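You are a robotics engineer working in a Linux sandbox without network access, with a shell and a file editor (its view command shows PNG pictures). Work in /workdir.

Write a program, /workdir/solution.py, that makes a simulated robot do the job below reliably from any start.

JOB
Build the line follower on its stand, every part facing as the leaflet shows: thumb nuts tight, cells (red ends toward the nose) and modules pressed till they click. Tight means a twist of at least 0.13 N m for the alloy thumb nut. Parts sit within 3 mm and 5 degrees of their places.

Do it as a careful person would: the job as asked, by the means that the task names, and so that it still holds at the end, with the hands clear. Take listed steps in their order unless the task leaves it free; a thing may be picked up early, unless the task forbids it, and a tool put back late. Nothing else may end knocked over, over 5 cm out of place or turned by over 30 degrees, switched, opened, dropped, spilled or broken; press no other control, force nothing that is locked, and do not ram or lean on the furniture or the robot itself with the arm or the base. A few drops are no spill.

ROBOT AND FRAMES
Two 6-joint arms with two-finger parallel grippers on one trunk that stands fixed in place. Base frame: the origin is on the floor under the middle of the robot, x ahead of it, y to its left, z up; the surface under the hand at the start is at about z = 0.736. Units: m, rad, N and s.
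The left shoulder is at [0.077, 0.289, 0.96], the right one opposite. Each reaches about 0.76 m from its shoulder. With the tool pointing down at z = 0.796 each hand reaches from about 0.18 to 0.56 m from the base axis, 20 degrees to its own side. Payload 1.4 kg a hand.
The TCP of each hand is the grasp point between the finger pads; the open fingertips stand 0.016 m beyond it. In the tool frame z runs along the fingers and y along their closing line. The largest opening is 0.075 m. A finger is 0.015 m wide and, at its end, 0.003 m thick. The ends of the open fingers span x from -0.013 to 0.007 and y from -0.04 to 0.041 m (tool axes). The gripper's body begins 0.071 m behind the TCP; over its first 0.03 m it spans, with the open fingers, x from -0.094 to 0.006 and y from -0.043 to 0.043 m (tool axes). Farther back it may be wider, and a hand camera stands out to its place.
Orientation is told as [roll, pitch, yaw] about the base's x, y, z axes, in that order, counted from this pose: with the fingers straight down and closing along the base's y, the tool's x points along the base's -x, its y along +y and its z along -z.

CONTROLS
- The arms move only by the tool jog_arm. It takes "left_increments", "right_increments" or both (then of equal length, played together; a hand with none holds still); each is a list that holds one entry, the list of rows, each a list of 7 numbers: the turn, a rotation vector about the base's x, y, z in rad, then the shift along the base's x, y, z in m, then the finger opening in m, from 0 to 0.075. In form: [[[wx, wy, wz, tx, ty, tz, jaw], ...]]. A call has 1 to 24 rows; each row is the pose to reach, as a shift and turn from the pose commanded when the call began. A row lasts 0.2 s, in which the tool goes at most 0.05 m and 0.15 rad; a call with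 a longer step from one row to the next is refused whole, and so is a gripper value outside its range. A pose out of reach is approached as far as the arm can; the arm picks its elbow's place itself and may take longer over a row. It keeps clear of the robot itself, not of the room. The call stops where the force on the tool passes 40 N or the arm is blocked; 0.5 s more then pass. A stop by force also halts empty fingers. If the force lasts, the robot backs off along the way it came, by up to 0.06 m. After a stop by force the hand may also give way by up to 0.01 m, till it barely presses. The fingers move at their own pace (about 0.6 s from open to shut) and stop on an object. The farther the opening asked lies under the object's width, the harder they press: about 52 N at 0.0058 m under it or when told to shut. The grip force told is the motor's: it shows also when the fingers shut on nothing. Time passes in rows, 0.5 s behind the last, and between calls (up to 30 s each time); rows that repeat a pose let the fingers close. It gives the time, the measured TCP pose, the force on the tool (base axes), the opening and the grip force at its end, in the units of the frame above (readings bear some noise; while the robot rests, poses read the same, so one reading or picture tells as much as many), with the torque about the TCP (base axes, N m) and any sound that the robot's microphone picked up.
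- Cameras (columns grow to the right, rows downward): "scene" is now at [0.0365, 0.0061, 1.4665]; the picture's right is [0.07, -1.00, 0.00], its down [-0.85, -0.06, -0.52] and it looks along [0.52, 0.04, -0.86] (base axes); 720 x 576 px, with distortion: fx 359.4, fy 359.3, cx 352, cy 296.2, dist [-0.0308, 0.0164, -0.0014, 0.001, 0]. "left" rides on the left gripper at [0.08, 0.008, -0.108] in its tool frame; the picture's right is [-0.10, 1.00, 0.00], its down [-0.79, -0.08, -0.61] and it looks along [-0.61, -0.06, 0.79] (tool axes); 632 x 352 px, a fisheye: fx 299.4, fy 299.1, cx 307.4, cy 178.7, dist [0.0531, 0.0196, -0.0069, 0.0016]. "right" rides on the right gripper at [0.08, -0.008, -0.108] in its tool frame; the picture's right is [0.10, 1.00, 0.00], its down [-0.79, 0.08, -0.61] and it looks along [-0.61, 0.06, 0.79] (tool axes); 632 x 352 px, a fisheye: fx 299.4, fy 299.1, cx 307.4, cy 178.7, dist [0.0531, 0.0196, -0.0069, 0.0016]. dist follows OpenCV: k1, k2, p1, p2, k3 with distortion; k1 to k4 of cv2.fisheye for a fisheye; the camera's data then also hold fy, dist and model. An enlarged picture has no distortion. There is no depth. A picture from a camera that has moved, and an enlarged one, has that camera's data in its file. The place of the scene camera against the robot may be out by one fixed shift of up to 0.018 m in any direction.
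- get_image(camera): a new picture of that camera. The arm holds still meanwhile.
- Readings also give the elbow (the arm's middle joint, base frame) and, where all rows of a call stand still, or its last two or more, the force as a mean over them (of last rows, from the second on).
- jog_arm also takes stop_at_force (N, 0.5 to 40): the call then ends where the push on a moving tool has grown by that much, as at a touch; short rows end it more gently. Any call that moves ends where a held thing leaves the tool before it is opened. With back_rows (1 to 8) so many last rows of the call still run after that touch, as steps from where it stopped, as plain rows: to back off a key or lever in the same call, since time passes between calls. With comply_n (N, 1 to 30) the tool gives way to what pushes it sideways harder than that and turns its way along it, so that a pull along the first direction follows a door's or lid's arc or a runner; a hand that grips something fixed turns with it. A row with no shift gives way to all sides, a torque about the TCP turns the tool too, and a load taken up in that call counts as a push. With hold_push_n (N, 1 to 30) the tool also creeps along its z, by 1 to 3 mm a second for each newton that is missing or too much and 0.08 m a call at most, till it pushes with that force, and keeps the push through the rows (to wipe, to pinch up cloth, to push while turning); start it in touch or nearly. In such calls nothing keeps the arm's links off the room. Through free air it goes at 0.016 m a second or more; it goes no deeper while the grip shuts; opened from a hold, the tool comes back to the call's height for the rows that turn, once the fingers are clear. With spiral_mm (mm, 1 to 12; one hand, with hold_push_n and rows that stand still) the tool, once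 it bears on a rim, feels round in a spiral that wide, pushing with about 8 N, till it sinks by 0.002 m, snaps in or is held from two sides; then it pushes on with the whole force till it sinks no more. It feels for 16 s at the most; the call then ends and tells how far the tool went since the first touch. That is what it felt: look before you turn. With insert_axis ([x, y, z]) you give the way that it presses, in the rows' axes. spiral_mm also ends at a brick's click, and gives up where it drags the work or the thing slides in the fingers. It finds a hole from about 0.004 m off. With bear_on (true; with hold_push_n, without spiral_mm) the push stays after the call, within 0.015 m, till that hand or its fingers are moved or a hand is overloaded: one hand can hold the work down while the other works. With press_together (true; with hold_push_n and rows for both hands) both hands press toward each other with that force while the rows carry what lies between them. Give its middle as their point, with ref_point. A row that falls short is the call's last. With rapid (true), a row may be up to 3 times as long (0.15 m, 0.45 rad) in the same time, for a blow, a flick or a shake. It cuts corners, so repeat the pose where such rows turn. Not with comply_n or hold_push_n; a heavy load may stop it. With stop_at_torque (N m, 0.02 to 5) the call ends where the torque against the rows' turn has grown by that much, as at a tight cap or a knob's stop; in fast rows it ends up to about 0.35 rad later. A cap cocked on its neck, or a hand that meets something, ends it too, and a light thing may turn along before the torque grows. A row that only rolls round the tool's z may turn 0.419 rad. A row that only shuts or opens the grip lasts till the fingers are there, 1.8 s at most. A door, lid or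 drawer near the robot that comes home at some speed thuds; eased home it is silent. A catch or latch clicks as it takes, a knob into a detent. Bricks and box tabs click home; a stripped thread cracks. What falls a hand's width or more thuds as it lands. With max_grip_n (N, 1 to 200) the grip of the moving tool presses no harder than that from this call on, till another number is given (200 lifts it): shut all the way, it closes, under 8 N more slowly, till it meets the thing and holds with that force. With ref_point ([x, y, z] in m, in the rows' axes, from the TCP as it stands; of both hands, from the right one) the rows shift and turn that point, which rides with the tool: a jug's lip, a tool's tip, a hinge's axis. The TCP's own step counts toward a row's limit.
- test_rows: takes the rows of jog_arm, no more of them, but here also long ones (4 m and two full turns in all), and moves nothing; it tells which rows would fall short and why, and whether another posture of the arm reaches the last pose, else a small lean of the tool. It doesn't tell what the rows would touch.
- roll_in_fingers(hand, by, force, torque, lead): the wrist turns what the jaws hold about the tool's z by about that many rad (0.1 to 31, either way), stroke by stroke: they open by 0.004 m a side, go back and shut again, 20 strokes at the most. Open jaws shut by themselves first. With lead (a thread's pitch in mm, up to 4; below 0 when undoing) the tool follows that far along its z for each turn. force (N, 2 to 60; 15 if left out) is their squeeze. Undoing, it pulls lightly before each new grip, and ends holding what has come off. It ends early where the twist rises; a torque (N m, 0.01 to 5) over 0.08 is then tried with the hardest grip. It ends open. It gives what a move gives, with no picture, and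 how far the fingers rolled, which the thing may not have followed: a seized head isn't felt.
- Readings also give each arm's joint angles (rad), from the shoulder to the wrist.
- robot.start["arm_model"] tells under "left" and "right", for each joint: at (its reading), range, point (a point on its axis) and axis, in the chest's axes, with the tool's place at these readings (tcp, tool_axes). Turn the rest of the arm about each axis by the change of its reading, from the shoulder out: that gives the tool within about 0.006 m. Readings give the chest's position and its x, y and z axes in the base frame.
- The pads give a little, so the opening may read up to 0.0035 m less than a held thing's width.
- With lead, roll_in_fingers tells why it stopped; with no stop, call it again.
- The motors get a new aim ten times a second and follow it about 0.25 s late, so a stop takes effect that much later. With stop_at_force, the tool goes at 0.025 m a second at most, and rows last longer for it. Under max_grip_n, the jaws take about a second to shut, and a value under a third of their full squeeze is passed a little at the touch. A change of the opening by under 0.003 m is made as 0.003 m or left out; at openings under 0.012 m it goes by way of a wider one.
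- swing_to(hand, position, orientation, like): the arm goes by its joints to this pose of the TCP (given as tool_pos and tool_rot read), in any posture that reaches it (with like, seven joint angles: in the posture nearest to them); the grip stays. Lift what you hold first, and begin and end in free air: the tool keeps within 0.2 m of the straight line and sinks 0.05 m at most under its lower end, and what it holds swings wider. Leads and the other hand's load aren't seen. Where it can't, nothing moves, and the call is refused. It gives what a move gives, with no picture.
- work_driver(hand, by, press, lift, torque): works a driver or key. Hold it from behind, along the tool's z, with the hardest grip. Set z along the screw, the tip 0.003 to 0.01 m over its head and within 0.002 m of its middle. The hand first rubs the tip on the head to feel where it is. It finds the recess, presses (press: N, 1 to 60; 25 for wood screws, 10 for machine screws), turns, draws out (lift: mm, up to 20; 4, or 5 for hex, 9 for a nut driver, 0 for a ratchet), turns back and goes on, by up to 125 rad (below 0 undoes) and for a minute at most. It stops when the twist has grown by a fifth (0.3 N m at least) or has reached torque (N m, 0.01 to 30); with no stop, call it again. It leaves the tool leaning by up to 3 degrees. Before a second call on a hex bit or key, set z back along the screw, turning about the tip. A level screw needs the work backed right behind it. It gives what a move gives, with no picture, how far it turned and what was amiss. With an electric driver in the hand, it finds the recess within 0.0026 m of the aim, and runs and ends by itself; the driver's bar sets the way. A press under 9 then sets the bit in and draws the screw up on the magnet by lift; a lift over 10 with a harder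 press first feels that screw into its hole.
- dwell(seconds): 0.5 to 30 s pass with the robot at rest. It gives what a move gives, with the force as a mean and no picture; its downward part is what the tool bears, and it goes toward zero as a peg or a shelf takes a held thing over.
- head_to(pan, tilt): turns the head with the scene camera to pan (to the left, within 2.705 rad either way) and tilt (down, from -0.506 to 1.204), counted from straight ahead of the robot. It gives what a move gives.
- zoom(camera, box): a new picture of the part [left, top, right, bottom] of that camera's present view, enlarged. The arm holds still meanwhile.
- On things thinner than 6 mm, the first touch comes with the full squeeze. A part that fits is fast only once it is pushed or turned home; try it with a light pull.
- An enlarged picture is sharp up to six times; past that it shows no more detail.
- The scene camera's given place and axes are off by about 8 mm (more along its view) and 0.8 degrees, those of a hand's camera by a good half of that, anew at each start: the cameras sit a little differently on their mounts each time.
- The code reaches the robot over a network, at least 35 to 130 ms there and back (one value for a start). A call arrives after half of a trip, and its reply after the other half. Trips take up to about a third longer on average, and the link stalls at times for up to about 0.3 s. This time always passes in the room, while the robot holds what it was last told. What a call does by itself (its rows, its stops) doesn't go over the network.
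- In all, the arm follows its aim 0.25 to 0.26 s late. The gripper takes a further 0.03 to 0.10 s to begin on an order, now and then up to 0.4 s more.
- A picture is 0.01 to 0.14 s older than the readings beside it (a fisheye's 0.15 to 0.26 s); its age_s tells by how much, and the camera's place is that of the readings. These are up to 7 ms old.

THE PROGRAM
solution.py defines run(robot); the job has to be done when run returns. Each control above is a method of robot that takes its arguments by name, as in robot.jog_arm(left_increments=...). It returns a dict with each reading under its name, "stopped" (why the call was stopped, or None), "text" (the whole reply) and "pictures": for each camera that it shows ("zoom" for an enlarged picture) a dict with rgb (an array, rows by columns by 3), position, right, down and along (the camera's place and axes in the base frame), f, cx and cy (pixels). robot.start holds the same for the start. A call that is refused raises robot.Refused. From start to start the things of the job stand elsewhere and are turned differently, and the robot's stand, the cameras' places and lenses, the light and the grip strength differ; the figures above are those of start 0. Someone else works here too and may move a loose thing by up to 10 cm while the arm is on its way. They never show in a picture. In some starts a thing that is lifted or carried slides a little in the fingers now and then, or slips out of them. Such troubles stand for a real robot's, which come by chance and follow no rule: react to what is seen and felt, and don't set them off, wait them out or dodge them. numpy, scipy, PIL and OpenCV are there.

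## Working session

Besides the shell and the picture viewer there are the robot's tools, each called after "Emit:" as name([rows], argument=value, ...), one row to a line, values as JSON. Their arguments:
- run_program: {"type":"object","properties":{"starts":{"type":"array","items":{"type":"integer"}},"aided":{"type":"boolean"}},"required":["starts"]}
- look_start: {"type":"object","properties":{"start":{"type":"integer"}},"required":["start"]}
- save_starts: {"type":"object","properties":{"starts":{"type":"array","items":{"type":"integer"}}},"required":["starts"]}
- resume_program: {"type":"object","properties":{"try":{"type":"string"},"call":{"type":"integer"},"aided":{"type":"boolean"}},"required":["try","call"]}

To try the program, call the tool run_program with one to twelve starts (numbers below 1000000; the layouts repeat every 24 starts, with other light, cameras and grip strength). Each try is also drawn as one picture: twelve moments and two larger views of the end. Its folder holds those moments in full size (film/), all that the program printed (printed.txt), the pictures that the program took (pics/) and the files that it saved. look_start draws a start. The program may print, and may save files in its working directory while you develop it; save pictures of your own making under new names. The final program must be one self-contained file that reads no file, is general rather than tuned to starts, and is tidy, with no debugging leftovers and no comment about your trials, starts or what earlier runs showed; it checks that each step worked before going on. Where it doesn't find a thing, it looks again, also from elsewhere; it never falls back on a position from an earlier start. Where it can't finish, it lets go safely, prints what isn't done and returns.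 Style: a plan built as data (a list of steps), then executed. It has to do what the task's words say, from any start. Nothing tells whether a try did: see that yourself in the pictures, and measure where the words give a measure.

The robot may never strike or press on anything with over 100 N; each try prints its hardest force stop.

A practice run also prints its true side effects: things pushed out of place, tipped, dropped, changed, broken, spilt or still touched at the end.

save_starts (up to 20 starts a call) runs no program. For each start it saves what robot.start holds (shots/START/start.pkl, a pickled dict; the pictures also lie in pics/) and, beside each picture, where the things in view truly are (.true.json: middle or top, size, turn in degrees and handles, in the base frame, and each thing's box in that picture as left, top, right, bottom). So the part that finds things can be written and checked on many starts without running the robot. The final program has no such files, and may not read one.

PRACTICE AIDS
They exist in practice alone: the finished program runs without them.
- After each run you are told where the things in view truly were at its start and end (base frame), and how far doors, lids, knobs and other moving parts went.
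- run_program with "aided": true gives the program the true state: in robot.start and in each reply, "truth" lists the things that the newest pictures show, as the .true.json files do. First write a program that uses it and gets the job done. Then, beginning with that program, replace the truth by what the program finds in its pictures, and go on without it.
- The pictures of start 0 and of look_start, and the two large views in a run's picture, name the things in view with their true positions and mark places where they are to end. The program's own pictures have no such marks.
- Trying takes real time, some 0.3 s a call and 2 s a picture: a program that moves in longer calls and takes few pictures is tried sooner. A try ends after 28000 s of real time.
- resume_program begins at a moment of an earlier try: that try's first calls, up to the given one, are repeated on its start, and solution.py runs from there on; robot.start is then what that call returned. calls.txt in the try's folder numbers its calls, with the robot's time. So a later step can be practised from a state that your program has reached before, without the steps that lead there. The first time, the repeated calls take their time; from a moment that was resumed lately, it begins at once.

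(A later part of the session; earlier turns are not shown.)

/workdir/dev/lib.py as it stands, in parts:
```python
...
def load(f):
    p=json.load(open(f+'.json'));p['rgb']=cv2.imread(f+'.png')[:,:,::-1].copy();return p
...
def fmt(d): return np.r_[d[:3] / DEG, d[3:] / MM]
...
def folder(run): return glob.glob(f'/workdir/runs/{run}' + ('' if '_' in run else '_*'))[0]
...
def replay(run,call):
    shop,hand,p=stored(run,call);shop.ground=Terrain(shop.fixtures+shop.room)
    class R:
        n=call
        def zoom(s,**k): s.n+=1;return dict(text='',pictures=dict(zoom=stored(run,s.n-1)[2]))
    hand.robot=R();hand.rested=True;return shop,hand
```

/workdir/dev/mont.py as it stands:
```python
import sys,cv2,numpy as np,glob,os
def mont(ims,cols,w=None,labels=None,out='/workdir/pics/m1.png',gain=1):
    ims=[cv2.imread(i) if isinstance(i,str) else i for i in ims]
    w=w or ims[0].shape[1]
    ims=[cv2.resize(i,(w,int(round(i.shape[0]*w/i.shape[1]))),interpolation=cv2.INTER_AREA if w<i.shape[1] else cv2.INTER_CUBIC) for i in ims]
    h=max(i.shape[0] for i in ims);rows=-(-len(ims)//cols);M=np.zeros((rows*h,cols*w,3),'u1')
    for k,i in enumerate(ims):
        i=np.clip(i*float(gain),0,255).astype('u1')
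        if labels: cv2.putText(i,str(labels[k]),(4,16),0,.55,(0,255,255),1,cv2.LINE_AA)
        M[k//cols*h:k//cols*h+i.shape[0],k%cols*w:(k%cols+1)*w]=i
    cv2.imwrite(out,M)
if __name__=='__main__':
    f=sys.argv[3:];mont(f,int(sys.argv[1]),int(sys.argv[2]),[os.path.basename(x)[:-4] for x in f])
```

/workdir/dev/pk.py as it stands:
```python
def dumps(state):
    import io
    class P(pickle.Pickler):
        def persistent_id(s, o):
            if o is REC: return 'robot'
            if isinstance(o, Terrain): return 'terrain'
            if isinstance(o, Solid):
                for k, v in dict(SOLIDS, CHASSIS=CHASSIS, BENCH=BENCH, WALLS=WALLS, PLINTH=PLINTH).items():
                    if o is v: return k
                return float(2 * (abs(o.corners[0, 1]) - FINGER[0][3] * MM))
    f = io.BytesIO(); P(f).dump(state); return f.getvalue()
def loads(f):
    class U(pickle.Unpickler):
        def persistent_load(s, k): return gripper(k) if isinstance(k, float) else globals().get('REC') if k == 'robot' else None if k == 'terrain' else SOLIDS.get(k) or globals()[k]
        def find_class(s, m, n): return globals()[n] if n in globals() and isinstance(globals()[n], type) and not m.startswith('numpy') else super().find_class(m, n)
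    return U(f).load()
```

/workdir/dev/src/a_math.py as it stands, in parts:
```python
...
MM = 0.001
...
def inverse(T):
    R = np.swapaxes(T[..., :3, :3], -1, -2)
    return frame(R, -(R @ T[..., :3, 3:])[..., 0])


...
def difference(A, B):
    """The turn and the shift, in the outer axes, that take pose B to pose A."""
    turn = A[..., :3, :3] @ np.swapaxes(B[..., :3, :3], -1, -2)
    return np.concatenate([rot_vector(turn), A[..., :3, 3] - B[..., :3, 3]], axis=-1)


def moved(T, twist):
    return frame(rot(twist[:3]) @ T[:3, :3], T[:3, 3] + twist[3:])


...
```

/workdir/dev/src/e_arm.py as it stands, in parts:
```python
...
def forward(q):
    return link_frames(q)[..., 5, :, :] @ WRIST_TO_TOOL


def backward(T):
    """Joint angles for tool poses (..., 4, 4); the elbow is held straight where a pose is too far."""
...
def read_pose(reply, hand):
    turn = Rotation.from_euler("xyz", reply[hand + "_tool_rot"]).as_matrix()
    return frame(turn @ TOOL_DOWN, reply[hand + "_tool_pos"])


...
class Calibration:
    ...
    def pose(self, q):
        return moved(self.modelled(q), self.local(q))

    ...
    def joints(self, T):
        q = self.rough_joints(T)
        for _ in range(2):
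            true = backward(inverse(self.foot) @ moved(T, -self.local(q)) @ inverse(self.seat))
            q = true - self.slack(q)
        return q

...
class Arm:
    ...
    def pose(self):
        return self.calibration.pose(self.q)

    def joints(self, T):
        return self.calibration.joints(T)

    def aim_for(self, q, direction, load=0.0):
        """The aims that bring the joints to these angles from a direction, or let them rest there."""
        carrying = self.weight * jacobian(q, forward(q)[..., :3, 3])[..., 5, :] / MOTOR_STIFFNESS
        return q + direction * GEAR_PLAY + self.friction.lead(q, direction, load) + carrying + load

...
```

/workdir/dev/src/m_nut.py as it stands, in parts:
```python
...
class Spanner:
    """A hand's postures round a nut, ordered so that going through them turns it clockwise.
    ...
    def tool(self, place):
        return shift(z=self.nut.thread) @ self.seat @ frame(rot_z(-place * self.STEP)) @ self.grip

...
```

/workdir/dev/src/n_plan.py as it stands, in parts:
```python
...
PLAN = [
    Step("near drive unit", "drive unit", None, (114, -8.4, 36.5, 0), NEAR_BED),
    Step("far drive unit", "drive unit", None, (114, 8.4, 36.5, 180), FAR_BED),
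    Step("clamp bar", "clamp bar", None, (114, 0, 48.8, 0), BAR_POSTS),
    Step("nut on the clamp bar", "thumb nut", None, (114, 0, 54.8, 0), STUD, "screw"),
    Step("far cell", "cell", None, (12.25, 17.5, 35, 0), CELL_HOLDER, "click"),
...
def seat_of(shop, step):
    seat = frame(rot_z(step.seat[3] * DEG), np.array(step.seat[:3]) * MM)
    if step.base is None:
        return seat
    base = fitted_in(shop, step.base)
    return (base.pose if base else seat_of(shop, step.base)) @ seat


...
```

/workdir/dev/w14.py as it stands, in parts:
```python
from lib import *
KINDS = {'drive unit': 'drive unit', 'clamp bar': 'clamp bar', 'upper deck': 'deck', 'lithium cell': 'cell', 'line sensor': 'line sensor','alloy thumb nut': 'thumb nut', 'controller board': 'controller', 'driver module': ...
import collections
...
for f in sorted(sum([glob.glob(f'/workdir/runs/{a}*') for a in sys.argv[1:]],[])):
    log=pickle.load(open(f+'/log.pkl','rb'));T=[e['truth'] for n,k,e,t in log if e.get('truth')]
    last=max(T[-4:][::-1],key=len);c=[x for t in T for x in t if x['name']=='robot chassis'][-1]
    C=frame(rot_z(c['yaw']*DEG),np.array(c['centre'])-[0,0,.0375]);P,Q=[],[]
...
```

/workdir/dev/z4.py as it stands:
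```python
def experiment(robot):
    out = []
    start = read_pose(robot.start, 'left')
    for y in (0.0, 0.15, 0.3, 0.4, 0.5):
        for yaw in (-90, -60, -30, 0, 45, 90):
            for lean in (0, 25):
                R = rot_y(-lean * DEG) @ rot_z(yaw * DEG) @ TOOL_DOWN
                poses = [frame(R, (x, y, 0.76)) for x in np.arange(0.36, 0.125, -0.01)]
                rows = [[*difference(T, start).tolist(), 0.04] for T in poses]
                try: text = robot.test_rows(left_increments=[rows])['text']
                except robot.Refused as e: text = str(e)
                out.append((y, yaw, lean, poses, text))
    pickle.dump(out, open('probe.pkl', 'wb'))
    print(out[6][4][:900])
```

```bash
cd /workdir/dev; cat > w15.py <<'EOF'
from lib import *
run,call=sys.argv[1],int(sys.argv[2])
shop,hand=replay(run,call);nut=[p for p in shop.parts if p.kind=='thumb nut' and p.fitted][-1]
S=Spanner(shop,nut,seat_of(shop,[s for s in PLAN if s.name==nut.fitted][0]))
print(hand.calibration.values[6:18]);print(hand.friction.values.T)
for p in range(0,S.last+1,2):
    q=hand.joints(S.tool(p));print(p,q,fmt(difference(hand.calibration.pose(q),S.tool(p))),'lead+',(hand.aim_for(q,np.ones(6))-q)[1:4]/MM,(hand.aim_for(q,-np.ones(6))-q)[1:4]/MM)
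log=pickle.load(open(folder(run)+'/log.pkl','rb'));aim=forward(hand.aim)
for i in range(call+1,int(sys.argv[3])+1):
    n,k,e,_=log[i]
    if n!='jog_arm': print(i,n);continue
    rows=np.array(k[hand.hand+'_increments'][0]);Ts=[moved(aim,r[:6]) for r in rows];aim=Ts[-1]
    m=backward(inverse(hand.stand)@read_pose(e,hand.hand))
    print(i,len(rows),'aim',backward(aim),'got',m,'lag',np.round((backward(aim)-m)/MM),'minj3 %.3f'%min(backward(T)[2] for T in Ts),[ (x['centre'],x['yaw']) for x in e.get('truth',[]) if x['name']=='robot chassis'])
EOF
python w15.py 046_start31 203 217; python w15.py 046_start32 242 254
```

```text
[ 0.006  0.018 -0.014  0.048  0.025 -0.008  0.    -0.     0.003  0.011 -0.017 -0.002]
[[ 0.005  0.009  0.005  0.008  0.008  0.012]
 [ 0.145  0.171  0.138  0.128  0.146  0.145]
 [ 0.035  0.015  0.048  0.03   0.031  0.034]
 [-0.     0.001 -0.001 -0.001 -0.    -0.   ]]
0 [ 0.484  1.137 -0.905  1.094 -0.332 -1.012] [-0. -0.  0.  0. -0. -0.] lead+ [34.31  10.254 10.674] [-36.814 -18.072 -14.009]
2 [ 0.501  1.015 -0.662  0.842 -0.196 -0.471] [0. 0. 0. 0. 0. 0.] lead+ [33.735 10.427 12.311] [-36.13  -18.429 -16.636]
4 [ 0.523  0.984 -0.601  0.771 -0.015  0.045] [-0.  0.  0. -0.  0.  0.] lead+ [33.559 10.469 12.827] [-35.922 -18.516 -17.463]
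6 [ 0.541  1.026 -0.684  0.867  0.159  0.561] [-0. -0. -0.  0. -0. -0.] lead+ [33.803 10.416 12.175] [-36.211 -18.407 -16.418]
8 [ 0.556  1.17  -0.972  1.151  0.283  1.101] [-0. -0. -0.  0. -0. -0.] lead+ [34.44  10.212 10.404] [-36.967 -17.986 -13.578]
204 4 aim [ 0.52   0.954 -0.595  0.759 -0.009  0.052] got [ 0.523  0.987 -0.609  0.774 -0.013  0.049] lag [ -3. -33.  14. -15.   4.   3.] minj3 -0.609 [([0.511, 0.081, 0.785], -77.0)]
205 9 aim [ 0.476  1.17  -0.922  1.105 -0.342 -1.025] got [ 0.48   1.153 -0.923  1.1   -0.332 -1.022] lag [ -4.  17.   1.   5. -10.  -3.] minj3 -0.933 [([0.511, 0.081, 0.785], -77.0)]
206 3 aim [ 0.483  1.111 -0.927  1.117 -0.344 -1.022] got [ 0.483  1.131 -0.902  1.093 -0.333 -1.022] lag [ -0. -20. -25.  24. -12.  -1.] minj3 -0.927 [([0.511, 0.081, 0.785], -77.0)]
207 12 aim [ 0.563  1.214 -0.985  1.166  0.29   1.114] got [ 0.548  1.186 -1.005  1.146  0.31   1.11 ] lag [ 15.  28.  20.  21. -21.   4.] minj3 -0.999 [([0.511, 0.08, 0.785], -77.0)]
208 13 aim [ 0.476  1.171 -0.921  1.105 -0.344 -1.025] got [ 0.482  1.167 -0.95   1.111 -0.327 -1.02 ] lag [ -6.   4.  29.  -7. -17.  -5.] minj3 -1.010 [([0.511, 0.081, 0.785], -77.0)]
209 3 aim [ 0.485  1.129 -0.956  1.137 -0.34  -1.02 ] got [ 0.487  1.167 -0.998  1.153 -0.329 -1.02 ] lag [ -2. -37.  42. -16. -11.   0.] minj3 -0.956 [([0.511, 0.081, 0.785], -77.0)]
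210 3 aim [ 0.485  1.215 -0.998  1.149 -0.328 -0.993] got [ 0.486  1.22  -1.053  1.164 -0.327 -0.999] lag [ -1.  -5.  55. -15.  -1.   6.] minj3 -0.998 [([0.511, 0.081, 0.785], -77.0)]
211 12 aim [ 0.563  1.214 -0.983  1.165  0.29   1.114] got [ 0.543  1.199 -1.007  1.136  0.319  1.112] lag [ 19.  15.  24.  29. -29.   2.] minj3 -1.058 [([0.511, 0.081, 0.785], -77.0)]
212 13 aim [ 0.476  1.171 -0.92   1.104 -0.344 -1.025] got [ 0.482  1.157 -0.929  1.103 -0.326 -1.02 ] lag [ -5.  14.   9.   1. -18.  -5.] minj3 -1.010 [([0.511, 0.081, 0.785], -77.0)]
213 3 aim [ 0.484  1.115 -0.927  1.117 -0.342 -1.019] got [ 0.485  1.15  -0.927  1.104 -0.325 -1.018] lag [ -1. -35.   0.  14. -18.  -0.] minj3 -0.927 [([0.511, 0.081, 0.785], -77.0)]
214 12 aim [ 0.563  1.214 -0.982  1.164  0.29   1.114] got [ 0.548  1.197 -1.007  1.143  0.311  1.111] lag [ 15.  17.  25.  22. -21.   3.] minj3 -0.996 [([0.511, 0.081, 0.785], -77.0)]
215 13 aim [ 0.476  1.171 -0.919  1.103 -0.346 -1.025] got [ 0.481  1.147 -0.906  1.088 -0.333 -1.023] lag [ -5.  24. -13.  15. -13.  -2.] minj3 -1.010 [([0.511, 0.081, 0.785], -77.0)]
216 3 aim [ 0.484  1.107 -0.908  1.086 -0.322 -0.988] got [ 0.484  1.134 -0.895  1.077 -0.332 -0.996] lag [ -0. -27. -13.   9.  10.   7.] minj3 -0.908 [([0.511, 0.081, 0.785], -77.0)]
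217 12 aim [ 0.563  1.214 -0.981  1.163  0.29   1.112] got [ 0.547  1.183 -0.981  1.124  0.312  1.108] lag [ 16.  31.   0.  39. -22.   4.] minj3 -0.995 [([0.511, 0.081, 0.785], -77.0)]
[-0.001  0.005 -0.017  0.075 -0.002 -0.001  0.     0.001 -0.     0.006  0.003  0.001]
[[ 0.006  0.008  0.004  0.007  0.011  0.011]
 [ 0.145  0.179  0.135  0.137  0.144  0.145]
 [ 0.035  0.016  0.055 -0.016  0.033  0.035]
 [-0.     0.    -0.001  0.002 -0.001  0.001]]
0 [ 0.534  1.149 -0.92   1.039 -0.275 -0.843] [-0. -0. -0.  0. -0. -0.] lead+ [34.1    8.809 15.618] [-38.768 -18.298 -10.541]
2 [ 0.551  1.043 -0.706  0.827 -0.121 -0.314] [-0. -0. -0.  0. -0. -0.] lead+ [33.588  8.933 17.601] [-38.152 -18.589 -12.114]
4 [ 0.572  1.034 -0.687  0.807  0.064  0.199] [-0. -0. -0.  0. -0. -0.] lead+ [33.533  8.943 17.811] [-38.086 -18.613 -12.281]
6 [ 0.59   1.111 -0.845  0.97   0.23   0.722] [-0. -0.  0.  0. -0. -0.] lead+ [33.937  8.854 16.232] [-38.572 -18.404 -11.028]
243 4 aim [ 0.564  0.997 -0.673  0.786 -0.017 -0.046] got [ 0.562  1.026 -0.676  0.793 -0.028 -0.051] lag [  2. -29.   4.  -7.  11.   5.] minj3 -0.685 [([0.522, 0.104, 0.782], -84.0)]
244 7 aim [ 0.525  1.184 -0.94   1.055 -0.288 -0.854] got [ 0.53   1.152 -0.91   1.037 -0.276 -0.852] lag [ -5.  32. -30.  18. -13.  -2.] minj3 -0.952 [([0.522, 0.104, 0.782], -84.0)]
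245 3 aim [ 0.533  1.109 -0.919  1.042 -0.293 -0.871] got [ 0.532  1.14  -0.91   1.041 -0.282 -0.864] lag [  1. -31.  -9.   2. -11.  -6.] minj3 -0.919 [([0.522, 0.104, 0.782], -84.0)]
246 9 aim [ 0.599  1.157 -0.86   0.993  0.241  0.734] got [ 0.596  1.119 -0.856  0.983  0.227  0.731] lag [ 3. 37. -4.  9. 14.  3.] minj3 -0.915 [([0.523, 0.104, 0.782], -84.0)]
247 10 aim [ 0.525  1.184 -0.939  1.054 -0.288 -0.852] got [ 0.53   1.164 -0.934  1.049 -0.276 -0.849] lag [ -5.  21.  -5.   5. -12.  -3.] minj3 -0.950 [([0.523, 0.104, 0.782], -84.0)]
248 3 aim [ 0.532  1.124 -0.942  1.054 -0.292 -0.859] got [ 0.531  1.15  -0.936  1.051 -0.279 -0.854] lag [  1. -26.  -6.   3. -13.  -5.] minj3 -0.942 [([0.523, 0.104, 0.782], -84.0)]
249 3 aim [ 0.532  1.189 -0.938  1.052 -0.293 -0.863] got [ 0.534  1.151 -0.918  1.042 -0.278 -0.855] lag [ -1.  38. -20.  10. -15.  -8.] minj3 -0.938 [([0.523, 0.104, 0.782], -84.0)]
250 9 aim [ 0.599  1.158 -0.859  0.992  0.241  0.734] got [ 0.596  1.127 -0.868  0.993  0.228  0.732] lag [ 2. 31.  9. -1. 13.  2.] minj3 -0.926 [([0.522, 0.103, 0.782], -84.0)]
251 10 aim [ 0.525  1.186 -0.938  1.053 -0.289 -0.852] got [ 0.53   1.161 -0.925  1.047 -0.28  -0.852] lag [ -5.  25. -13.   6.  -9.   0.] minj3 -0.949 [([0.522, 0.103, 0.782], -84.0)]
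252 3 aim [ 0.532  1.117 -0.929  1.049 -0.294 -0.869] got [ 0.532  1.142 -0.922  1.052 -0.284 -0.863] lag [  1. -25.  -6.  -3. -10.  -6.] minj3 -0.929 [([0.522, 0.103, 0.782], -84.0)]
253 3 aim [ 0.532  1.183 -0.922  1.031 -0.282 -0.86 ] got [ 0.533  1.149 -0.913  1.03  -0.283 -0.861] lag [-0. 34. -9.  1.  1.  2.] minj3 -0.922 [([0.522, 0.103, 0.782], -84.0)]
254 9 aim [ 0.599  1.158 -0.858  0.991  0.241  0.734] got [ 0.595  1.117 -0.845  0.971  0.23   0.73 ] lag [  3.  41. -13.  20.  11.   4.] minj3 -0.918 [([0.522, 0.103, 0.782], -84.0)]
```

```bash
cd /workdir/dev; cat > w16.py <<'EOF'
import re,sys,glob,numpy as np
np.set_printoptions(precision=1,suppress=True,linewidth=200)
for f in sorted(sum([glob.glob(f'/workdir/runs/{a}*') for a in sys.argv[1:]],[])):
    for part in open(f+'/log.txt').read().split('] spanner')[1:]:
        part=part.split('=== STEP')[0];v=[np.array((a+' '+b).split(),float) for a,b in re.findall(r'stroke \[(.*?)\].*?twist \S+ \[(.*?)\]',part)]
        v=np.array(v[:-6] if len(v)>12 else v)
        if len(v): print(f[-7:],re.sub(r'\s+',' ',part.split('tip')[0])[:52].ljust(52),len(v),'off',v[:,:3].mean(0),'end',v[:,5:].mean(0),'sd',v[:,5:].std(0),'nudges',part.count('nudge'),part.count('BLOCKED'))
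EOF
python w16.py 046 044; python - <<'EOF'
from lib import *
for run,call in (('046_start31',203),('046_start31',800),('046_start32',242)):
    call=min(int(f[-8:-4]) for f in glob.glob(folder(run)+'/v*.pkl') if int(f[-8:-4])>=call)
    shop,hand=replay(run,call);h=shop.hands[1];print(run,call,len(h.calibration.sightings),'off',h.calibration.values[6:12],'seat',fmt(h.calibration.values[18:]),'mount',fmt(difference(h.mount,h.told_mount)),'local',fmt(h.calibration.latest[1]))
EOF
```

```text
start31  right 9 4 pace 1.0 along [-0.33 0.09 -0.94]         27 off [1.1 1.2 0.4] end [4.5 6.7 0.3] sd [2.8 4.1 1.3] nudges 16 0
start31  left 7 3 pace 1.43 along [ 0. 0.34 -0.94]           25 off [ 1.3  0.6 -0.1] end [ 0.6 -0.4 -0.7] sd [0.9 0.1 1.1] nudges 13 0
start32  right 7 3 pace 1.3 along [-0.33 0.09 -0.94]         35 off [-0.1  0.4  0.2] end [-1.2 -0.6 -0.5] sd [0.5 1.4 0.6] nudges 1 0
start32  left 8 4 pace 1.21 along [-0.09 0.33 -0.94]         44 off [-1.7 -2.2 -1.7] end [ 1.   1.2 -0.8] sd [1.8 0.4 1.1] nudges 95 0
start28  right 8 3 pace 0.83 along [-0.41 0.11 -0.91]        26 off [-0.9  0.9  1.6] end [1.1 1.3 0.8] sd [0.4 0.7 0.8] nudges 12 0
start28  left 15 7 pace 1.45 along [-0.17 0.04 -0.98]        18 off [ 2.  -0.5 -0. ] end [-0.4  0.5 -0.5] sd [1.8 0.6 0.8] nudges 12 0
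start28  left 8 3 pace 1.28 along [-0.09 0.33 -0.94]         31 off [-0.   0.1  0.1] end [ 0.4  0.3 -0.2] sd [1.1 0.7 0.9] nudges 0 0
start31  right 9 4 pace 0.98 along [-0.33 0.09 -0.94]        5 off [ 0.3  1.9 -3.1] end [ 7.4 12.2  1.1] sd [2.7 2.5 5.4] nudges 7 4
start31  right 9 4 pace 0.98 along [-0.33 0.09 -0.94]        20 off [ 0.3  1.8 -0.2] end [6.5 8.7 0.3] sd [3.  3.4 1.4] nudges 16 9
start31  left 16 7 pace 1.45 along [-0.17 0.04 -0.98]        18 off [ 2.2 -0.8  0.1] end [-1.5  1.  -0.2] sd [1.8 1.  0.5] nudges 17 0
start31  left 7 3 pace 1.45 along [ 0. 0.34 -0.94]           31 off [1.  0.9 0.3] end [ 0.7 -0.2 -0. ] sd [1.1 0.6 1.8] nudges 21 8
start32  right 7 3 pace 1.26 along [-0.33 0.09 -0.94]        48 off [-0.4  0.3 -0.4] end [-0.9  0.  -0.6] sd [0.6 1.7 1.4] nudges 38 17
start32  left 15 7 pace 1.45 along [-0.17 0.04 -0.98]        35 off [1.4 1.3 1.1] end [-0.1  0.5 -0.7] sd [1.6 0.6 1.2] nudges 14 2
start32  left 8 4 pace 1.2 along [-0.09 0.33 -0.94]          22 off [ 0.6 -0.1  1.7] end [0.3 0.1 0.6] sd [0.6 0.1 1.2] nudges 18 0
start38  right 15 7 pace 1.45 along [-0.12 -0.12 -0.98]      11 off [2.8 1.4 0.3] end [-1.2 -0.1 -0.2] sd [0.5 0.2 0.4] nudges 11 0
start38  right 8 2 pace 1.45 along [-0.25 0.07 -0.97]        21 off [-0.3  1.  -0.1] end [-0.1  1.5 -0.5] sd [0.3 0.6 1. ] nudges 3 0
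start38  right 15 7 pace 1.45 along [-0.12 -0.12 -0.98]      11 off [ 2.4  2.3 -0. ] end [-2.7  0.  -0.6] sd [0.3 0.4 0.4] nudges 8 0
start47  right 9 4 pace 1.45 along [-0.26 0. -0.97]          23 off [-1.6 -0.4  0.6] end [0.6 1.  0.4] sd [0.5 0.6 0.6] nudges 4 0
start47  left 16 8 pace 1.45 along [-0.17 0. -0.98]          12 off [ 4.6 -1.   0.6] end [-3.1  0.9  0.1] sd [1.1 0.7 0.3] nudges 12 0
start47  left 8 3 pace 1.45 along [-0.07 0.25 -0.97]         33 off [-0.5  1.3  0.4] end [ 0.8  0.4 -0.7] sd [1.3 0.7 0.8] nudges 5 0
046_start31 203 13 off [ 0.006  0.018 -0.014  0.048  0.025 -0.008] seat [-0.046  0.144 -0.008 -0.991 -0.1    0.697] mount [ 0.08   0.338 -0.104 -5.994  6.764  5.986] local [ 0.041  0.18   0.11   1.107  0.489 -0.08 ]
046_start31 803 35 off [ 0.005  0.012 -0.01   0.059  0.023 -0.01 ] seat [-0.058  0.135 -0.022 -0.327 -0.01   0.845] mount [ 0.08   0.338 -0.104 -5.994  6.764  5.986] local [ 0.017  0.041 -0.06   0.324  0.551  0.152]
046_start32 242 9 off [-0.001  0.005 -0.017  0.075 -0.002 -0.001] seat [-0.017  0.132 -0.01  -0.449  0.064  0.084] mount [-0.193 -0.134 -0.23   1.794 -3.352  1.081] local [ 0.092 -0.441  0.129 -0.306 -0.272 -0.111]
```

```bash
cd /workdir/dev; python - <<'EOF'
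import pickle,numpy as np,re
log=pickle.load(open('/workdir/runs/046_start31/log.pkl','rb'));o=None
L={int(l[1:].split()[0]):l for l in open('/workdir/runs/046_start31/log.txt') if 'stroke' in l}
n=0
for i in range(204,310):
    b=[(x['centre'],x['yaw'],x['tilt']) for x in log[i][2].get('truth',[]) if x['name'] in('alloy thumb nut','clamp bar') and abs(x['centre'][1]+.029)<.01]
    if i in L and n<30: print(re.sub(r'\s+',' ',L[i])[:125],b[::-1][:1],b[0][1]);n+=1
EOF
ls ../runs/046_start31/film
```

```text
[207 340s] stroke [ 0.42 1.66 -3.23] -0.03 8.08 4.8 gap 16.1 15.6 twist 0.0 [ 1.97 -0.93 7.41 10.41 2.17]  [([0.537, -0.031, 0.813], -99.0, 0)] 103.0
[211 349s] stroke [-0.31 3.14 -3.05] 0.04 8.12 4.53 gap 17.0 15.7 twist 0.07 [ 2.11 -1.43 10.99 12.64 -3.72]  [([0.537, -0.03, 0.813], 137.0, 0)] 102.0
[214 357s] stroke [ 0.71 1.71 -3.12] -0.02 8.09 4.26 gap 17.0 15.5 twist 0.05 [ 1.7 -1.02 7.78 10.3 -2.55]  [([0.537, -0.03, 0.812], 18.0, 0)] 100.0
[217 364s] stroke [-0.01 1.12 -3.57] 0.05 8.08 3.99 gap 16.1 15.5 twist 0.07 [ 2.05 -1.02 8.41 10.8 -1.33]  [([0.537, -0.03, 0.812], -100.0, 0)] 100.0
[221 373s] stroke [ 0.78 1.72 -2.49] 0.02 8.07 3.72 gap 14.1 0.0 twist -0.01 [ 4.04 -0.42 2.6 16.94 11.14]  [([0.537, -0.03, 0.812], -102.0, 0)] 100.0
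[229 386s] stroke [ 0.29 2.98 -1.85] 0.03 8.09 3.72 gap 16.6 12.6 twist 0.06 [ 1.79 -1. 9.21 11.25 -2.89]  [([0.537, -0.03, 0.812], 132.0, 0)] 100.0
[234 396s] stroke [ 1.74 2.37 -1.6 ] -0.01 8.08 3.45 gap 17.0 16.0 twist 0.04 [ 2. -1.1 7.92 10.69 -0.36]  [([0.537, -0.03, 0.812], 10.0, 0)] 100.0
[237 404s] stroke [ 0.72 2.3 -0.67] 0.02 8.1 3.18 gap 16.3 11.8 twist 0.04 [ 2.02 -1.16 8.48 11.15 -0.27]  [([0.537, -0.03, 0.811], -101.0, 0)] 100.0
[239 410s] stroke [ 0.98 1.54 -1.11] -0.03 8.09 2.91 gap 16.8 13.2 twist 0.09 [ 1.78 -1. 7.67 9.82 -0.95]  [([0.537, -0.031, 0.811], 135.0, 0)] 100.0
[243 419s] stroke [-1.28 3.08 -0.11] 0.05 8.09 2.64 gap 17.0 16.1 twist 0.07 [ 2.23 -1.18 8.46 11.02 4.03]  [([0.537, -0.031, 0.811], 16.0, 0)] 100.0
[245 425s] stroke [ 0.66 2.04 -0.75] -0.01 8.1 2.38 gap 16.2 14.4 twist 0.09 [ 2.06 -1.18 8.41 9.88 0.02]  [([0.537, -0.031, 0.811], -101.0, 0)] 100.0
[247 432s] stroke [ 0.66 1.05 -0.76] -0.03 8.09 2.11 gap 16.7 13.6 twist 0.04 [ 1.88 -0.91 7.28 10.06 -0.54]  [([0.537, -0.031, 0.81], 133.0, 0)] 100.0
[249 438s] stroke [ 1.67 1.73 -0.71] -0.02 8.09 1.84 gap 17.0 16.0 twist 0.05 [ 1.74 -0.96 7.75 10.07 -0.57]  [([0.537, -0.031, 0.81], 13.0, 0)] 100.0
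[251 444s] stroke [0.01 1.54 0.01] -0.03 8.09 1.56 gap 16.3 11.3 twist 0.04 [ 2.08 -1.18 8.01 11.07 0.04]  [([0.537, -0.031, 0.81], -101.0, 0)] 104.0
[253 450s] stroke [ 0.89 1.4 -0.28] -0.02 8.08 1.29 gap 16.8 13.9 twist 0.06 [ 1.89 -0.91 7.23 9.58 -0.22]  [([0.537, -0.031, 0.809], 136.0, 0)] 100.0
[257 459s] stroke [ 0.56 2.5 -0.85] -0.03 8.08 1.02 gap 17.0 16.1 twist 0.02 [ 2.26 -1.01 8.16 9.99 3.47]  [([0.537, -0.031, 0.809], 16.0, 0)] 100.0
[259 465s] stroke [-0.42 0.94 0.31] -0.03 8.08 0.75 gap 16.2 14.8 twist 0.08 [ 2.07 -1.07 8.28 10.21 0.49]  [([0.537, -0.031, 0.809], -101.0, 0)] 100.0
[261 472s] stroke [ 0.49 0.83 -0.5 ] -0.02 8.08 0.48 gap 16.3 11.8 twist 0.05 [ 1.9 -0.81 7.4 9.9 0.23]  [([0.537, -0.031, 0.809], 128.0, 0)] 102.0
[263 477s] stroke [0.54 1.81 0.08] -0.03 4.52 0.21 gap 17.0 16.0 twist 0.05 [ 0.19 -0.2 0.42 3.12 -0.74]  [([0.537, -0.03, 0.809], 60.0, 0)] 100.0
[265 487s] stroke [-0.17 1.74 -0.01] -0.03 8.17 0.06 gap 15.7 42.4 twist -0.03 [ 1.99 -0.7 8.31 10.35 1.11]  [([0.536, -0.03, 0.809], -57.0, 1)] 100.0
[270 499s] stroke [ 1.74 2.31 -0.11] 0.04 7.98 0.0 gap 15.7 51.9 twist 0.3 [ 1.72 -1.46 8.32 10.81 0.68]  [([0.537, -0.03, 0.808], -142.0, 0)] 100.0
[272 503s] stroke [-0.65 0.81 1.4 ] 3.97 4.29 0.0 gap 16.3 38.8 twist 0.05 [ 0.19 -0.14 0.84 1.29 0.36]  [([0.537, -0.031, 0.808], -142.0, 0)] 100.0
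[273 505s] stroke [-0.65 0.81 1.4 ] 4.29 4.6 0.0 gap 15.8 52.8 twist 0.12 [ 0.17 -0.17 0.81 1.72 0.12]  [([0.537, -0.031, 0.808], -142.0, 0)] 100.0
[274 506s] stroke [-0.65 0.81 1.4 ] 4.6 4.85 0.0 gap 15.6 51.9 twist 0.18 [ 0.4 -0.16 0.8 1.84 0.37]  [([0.537, -0.03, 0.808], -143.0, 0)] 100.0
[280 519s] stroke [-0.13 2.49 -0.28] 0.01 7.94 0.0 gap 16.6 55.4 twist 0.4 [ 1.57 -1.41 7.05 9.56 0.79]  [([0.537, -0.03, 0.808], -173.0, 0)] 100.0
[282 523s] stroke [-0.77 0.95 1.71] 3.96 4.15 0.0 gap 15.8 46.4 twist 0.33 [ 0.02 -0.65 0.68 1.24 0.89]  [([0.537, -0.03, 0.808], -174.0, 0)] 100.0
[283 524s] stroke [-0.77 0.95 1.71] 4.15 4.32 0.0 gap 15.8 46.4 twist 0.4 [ 0.07 -0.59 0.7 1.11 0.87]  [([0.537, -0.03, 0.808], -176.0, 0)] 100.0
[284 525s] stroke [-0.77 0.95 1.71] 4.32 4.49 0.0 gap 15.9 46.3 twist 0.42 [-0.02 -0.57 0.86 1.07 0.8 ]  [([0.537, -0.03, 0.808], -177.0, 0)] 100.0
[287 529s] stroke [-0.11 -0.79 -1.29] 3.98 4.24 0.0 gap 15.8 42.6 twist 0.25 [-0.29 -0.37 0.93 -0.82 0.51]  [([0.537, -0.03, 0.808], -178.0, 0)] 100.0
[288 530s] stroke [-0.11 -0.79 -1.29] 4.24 4.44 0.0 gap 15.9 43.4 twist 0.29 [-0.08 -0.72 0.94 -0.56 0.56]  [([0.537, -0.03, 0.808], -178.0, 0)] 100.0
00_0s.png
01_39s.png
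02_106s.png
03_162s.png
04_255s.png
05_353s.png
06_540s.png
07_744s.png
08_920s.png
09_1077s.png
10_1328s.png
11_1526s.png
```

```bash
cd /workdir/dev; wc -l src/*
```

```text
   119 src/a_math.py
    80 src/b_solid.py
   211 src/c_kit.py
   279 src/d_vision.py
   362 src/e_arm.py
   170 src/f_eye.py
   109 src/g_room.py
   218 src/g_sight.py
   170 src/h_world.py
   140 src/i_search.py
   263 src/j_grips.py
   126 src/k_handle.py
   132 src/l_fit.py
   115 src/m_nut.py
   189 src/n_plan.py
  2683 total
```

```bash
cd /workdir/dev; cat src/l_fit.py
```

```text
# ----------------------------------------------------------------------------
# Fitting a held part to its seat
# ----------------------------------------------------------------------------

ABOVE_GATE = 3.2 * MM
FEELING = np.array([(0, 0), (1, 0), (-1, 0), (0, 1), (0, -1)]) * 0.5 * MM


@dataclass(frozen=True)
class Gate:
    """A narrow place on a part's way down (mm and degrees): how high above the seat it is, how far
    the part may be off there along x and y and turned about each axis, how far aside it is best led
    and how far below it the part has surely passed."""
    height: float
    play: tuple
    turns: tuple
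    aside: tuple = (0, 0)
    through: float = 1.8

    def gauge(self, slant):
        """What counts is how far a part is from the slanted line along which it will be dipped."""
        skew = np.eye(6)
        skew[3:5, 5] = -slant[:2]
        return skew / np.r_[np.radians(self.turns), np.multiply([*self.play, 2.0], MM)][:, None]


def height_over(hand, goal):
    middle = hand.held.solid.middle
    return apply(hand.load, middle)[2] - apply(goal, middle)[2]


def watch(shop, hand):
    """Look at the held part near its seat, where there is no room to make up for a big slide."""
    hold = hand.hold
    inspect(shop, hand)
    slide = difference(hand.hold, hold)
    if norm(slide[:3]) > 6 * DEG or norm(slide[3:]) > 4 * MM:
        raise Trouble(f"the {hand.held.kind} has slid in the fingers")


def line_up(shop, hand, target, point, gauge):
    """Bring the held part to a pose: roughly at first, and finely once the camera has seen it close by."""
    for _ in range(3):
        hand.settle(target @ inverse(hand.hold), point, gauge / 3, 2)
        watch(shop, hand)
        miss = twist_of(target @ inverse(hand.load), point)
        say('  line up', fmt(miss), gauge @ miss)  #D
        if norm(miss[3:]) < 5 * MM:
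            break
    hand.settle(target @ inverse(hand.hold), point, gauge, 8)
    say('  lined  ', gauge @ twist_of(target @ inverse(hand.load), point))  #D


def rub(hand, target, point, gate, width):
    """Let a part that bears lightly on a rim wander round a pose below it, so that it can drop in."""
    angles = np.arange(1, 15) * np.pi / 3.5
    sizes = width * np.minimum(1, np.linspace(4, 0.5, len(angles)))
    twists = [np.r_[0, 0, 0.5 * gate.turns[2] * DEG * np.sin(1.5 * angle), MM * np.cos(angle), MM * np.sin(angle), 0] for angle in angles]
    path = [hand.joints(motion(size * twist, point) @ target @ inverse(hand.hold)) for size, twist in zip(sizes, twists)]
    hand.send(hand.aims_along(hand.q, [*path, hand.joints(target @ inverse(hand.hold))])[0])


def pass_gate(shop, hand, goal, gate, floor):
    """The part is dipped in by the shoulder alone: with all other joints at rest its way is known best."""
    way = shift(*gate.aside * np.full(2, MM)) @ goal
    height = gate.height * MM
    point = apply(way, hand.held.solid.middle * [1, 1, 0]) + height * UP
    depth = min(height - floor + 0.5 * MM, 4.5 * MM)

    def passed():
        astray = norm(twist_of(hand.load @ inverse(way), point)[3:5])
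        return height_over(hand, goal) < height - min(0.4 * depth, gate.through * MM) and astray < 5.5 * MM

    for toward, across in FEELING:
        if passed():
            return
        sight = unit((point - hand.camera[:3, 3]) * [1, 1, 0])
        swing = hand.calibration.jacobian(hand.q, point)[3:, 1]
        offset = toward * sight + across * np.cross(UP, sight)
        start = shift(*(offset + height * UP + ABOVE_GATE * swing / swing[2])) @ way
        if height_over(hand, start) < -2 * MM:
            hand.follow(hand.line(shift(z=MM - height_over(hand, start)) @ hand.pose, 0.002))
        elif height_over(hand, start) > 2.5 * MM:
            hand.approach(start @ inverse(hand.hold))
        line_up(shop, hand, start, point, gate.gauge(swing / swing[2]))
        fall = height_over(hand, goal) - height
        dipped = [hand.q + np.eye(6)[1] * sink / -swing[2] for sink in fall + depth * np.array([0, 0.45, 1, 1])]
        hand.send(list(hand.aim_for(np.array(dipped), np.eye(6)[1])))
        say('  dipped', fmt(difference(hand.load, goal)), 'gate', gate.height, hand.force)  #D
        if height_over(hand, goal) > height - 0.75 * depth:
            watch(shop, hand)
            say('  seen  ', fmt(difference(hand.load, goal)))  #D
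        for width in (1.5, 3):
            if not passed():
                rub(hand, shift(z=height - depth) @ way, point, gate, width)
                watch(shop, hand)
                say('  rubbed', fmt(difference(hand.load, goal)))  #D
    if not passed():
        raise Trouble(f"the {hand.held.kind} does not go into its seat")


def press_home(shop, hand, goal, gate):
    """Press harder and harder until the part clicks, and then once more, as its seat may have a second catch."""
    for force in (19, 26, 30, 32, 32):
        clicked = hand.clicks
        hand.bear_down(apply(hand.load, hand.held.solid.middle), force * np.array([0.3, 0.6, 0.85, 1, 1, 1, 0.6, 0.25, 0]))
        say('  pressed', force, hand.clicks, fmt(difference(hand.load, goal)), hand.force)  #D
        if clicked:
            return
        if not hand.clicks:
            watch(shop, hand)
            miss = difference(hand.load, goal)
            say('  seen  ', fmt(miss))  #D
            if norm(miss[3:5]) > 1.5 * MM or norm(miss[:3]) > 4 * DEG:
                hand.follow(hand.line(shift(z=gate.height * MM + ABOVE_GATE - miss[5]) @ hand.pose, 0.002))
                pass_gate(shop, hand, goal, gate, 0)
    if not hand.clicks:
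        raise Trouble(f"the {hand.held.kind} does not click")


def insert(shop, hand, goal, gates):
    """Lead the held part down through its gates until it rests."""
    margin = 0.014 + 2 * np.sqrt(hand.calibration.doubt(hand.joints(goal @ inverse(hand.hold)))[5, 5])
    above = shift(*gates[0].aside * np.full(2, MM), gates[0].height * MM + margin) @ goal
    shop.travel(hand, hand.joints(above @ inverse(hand.hold)))
    inspect(shop, hand, 0.2)
    hand.clicks = 0
    for gate, floor in zip(gates, [gate.height * MM + ABOVE_GATE for gate in gates[1:]] + [0]):
        pass_gate(shop, hand, goal, gate, floor)
    if height_over(hand, goal) > 1.5 * MM:
        hand.approach(shift(z=-0.5 * MM) @ goal @ inverse(hand.hold))
    say('  down', fmt(difference(hand.load, goal)), hand.force)  #D
```

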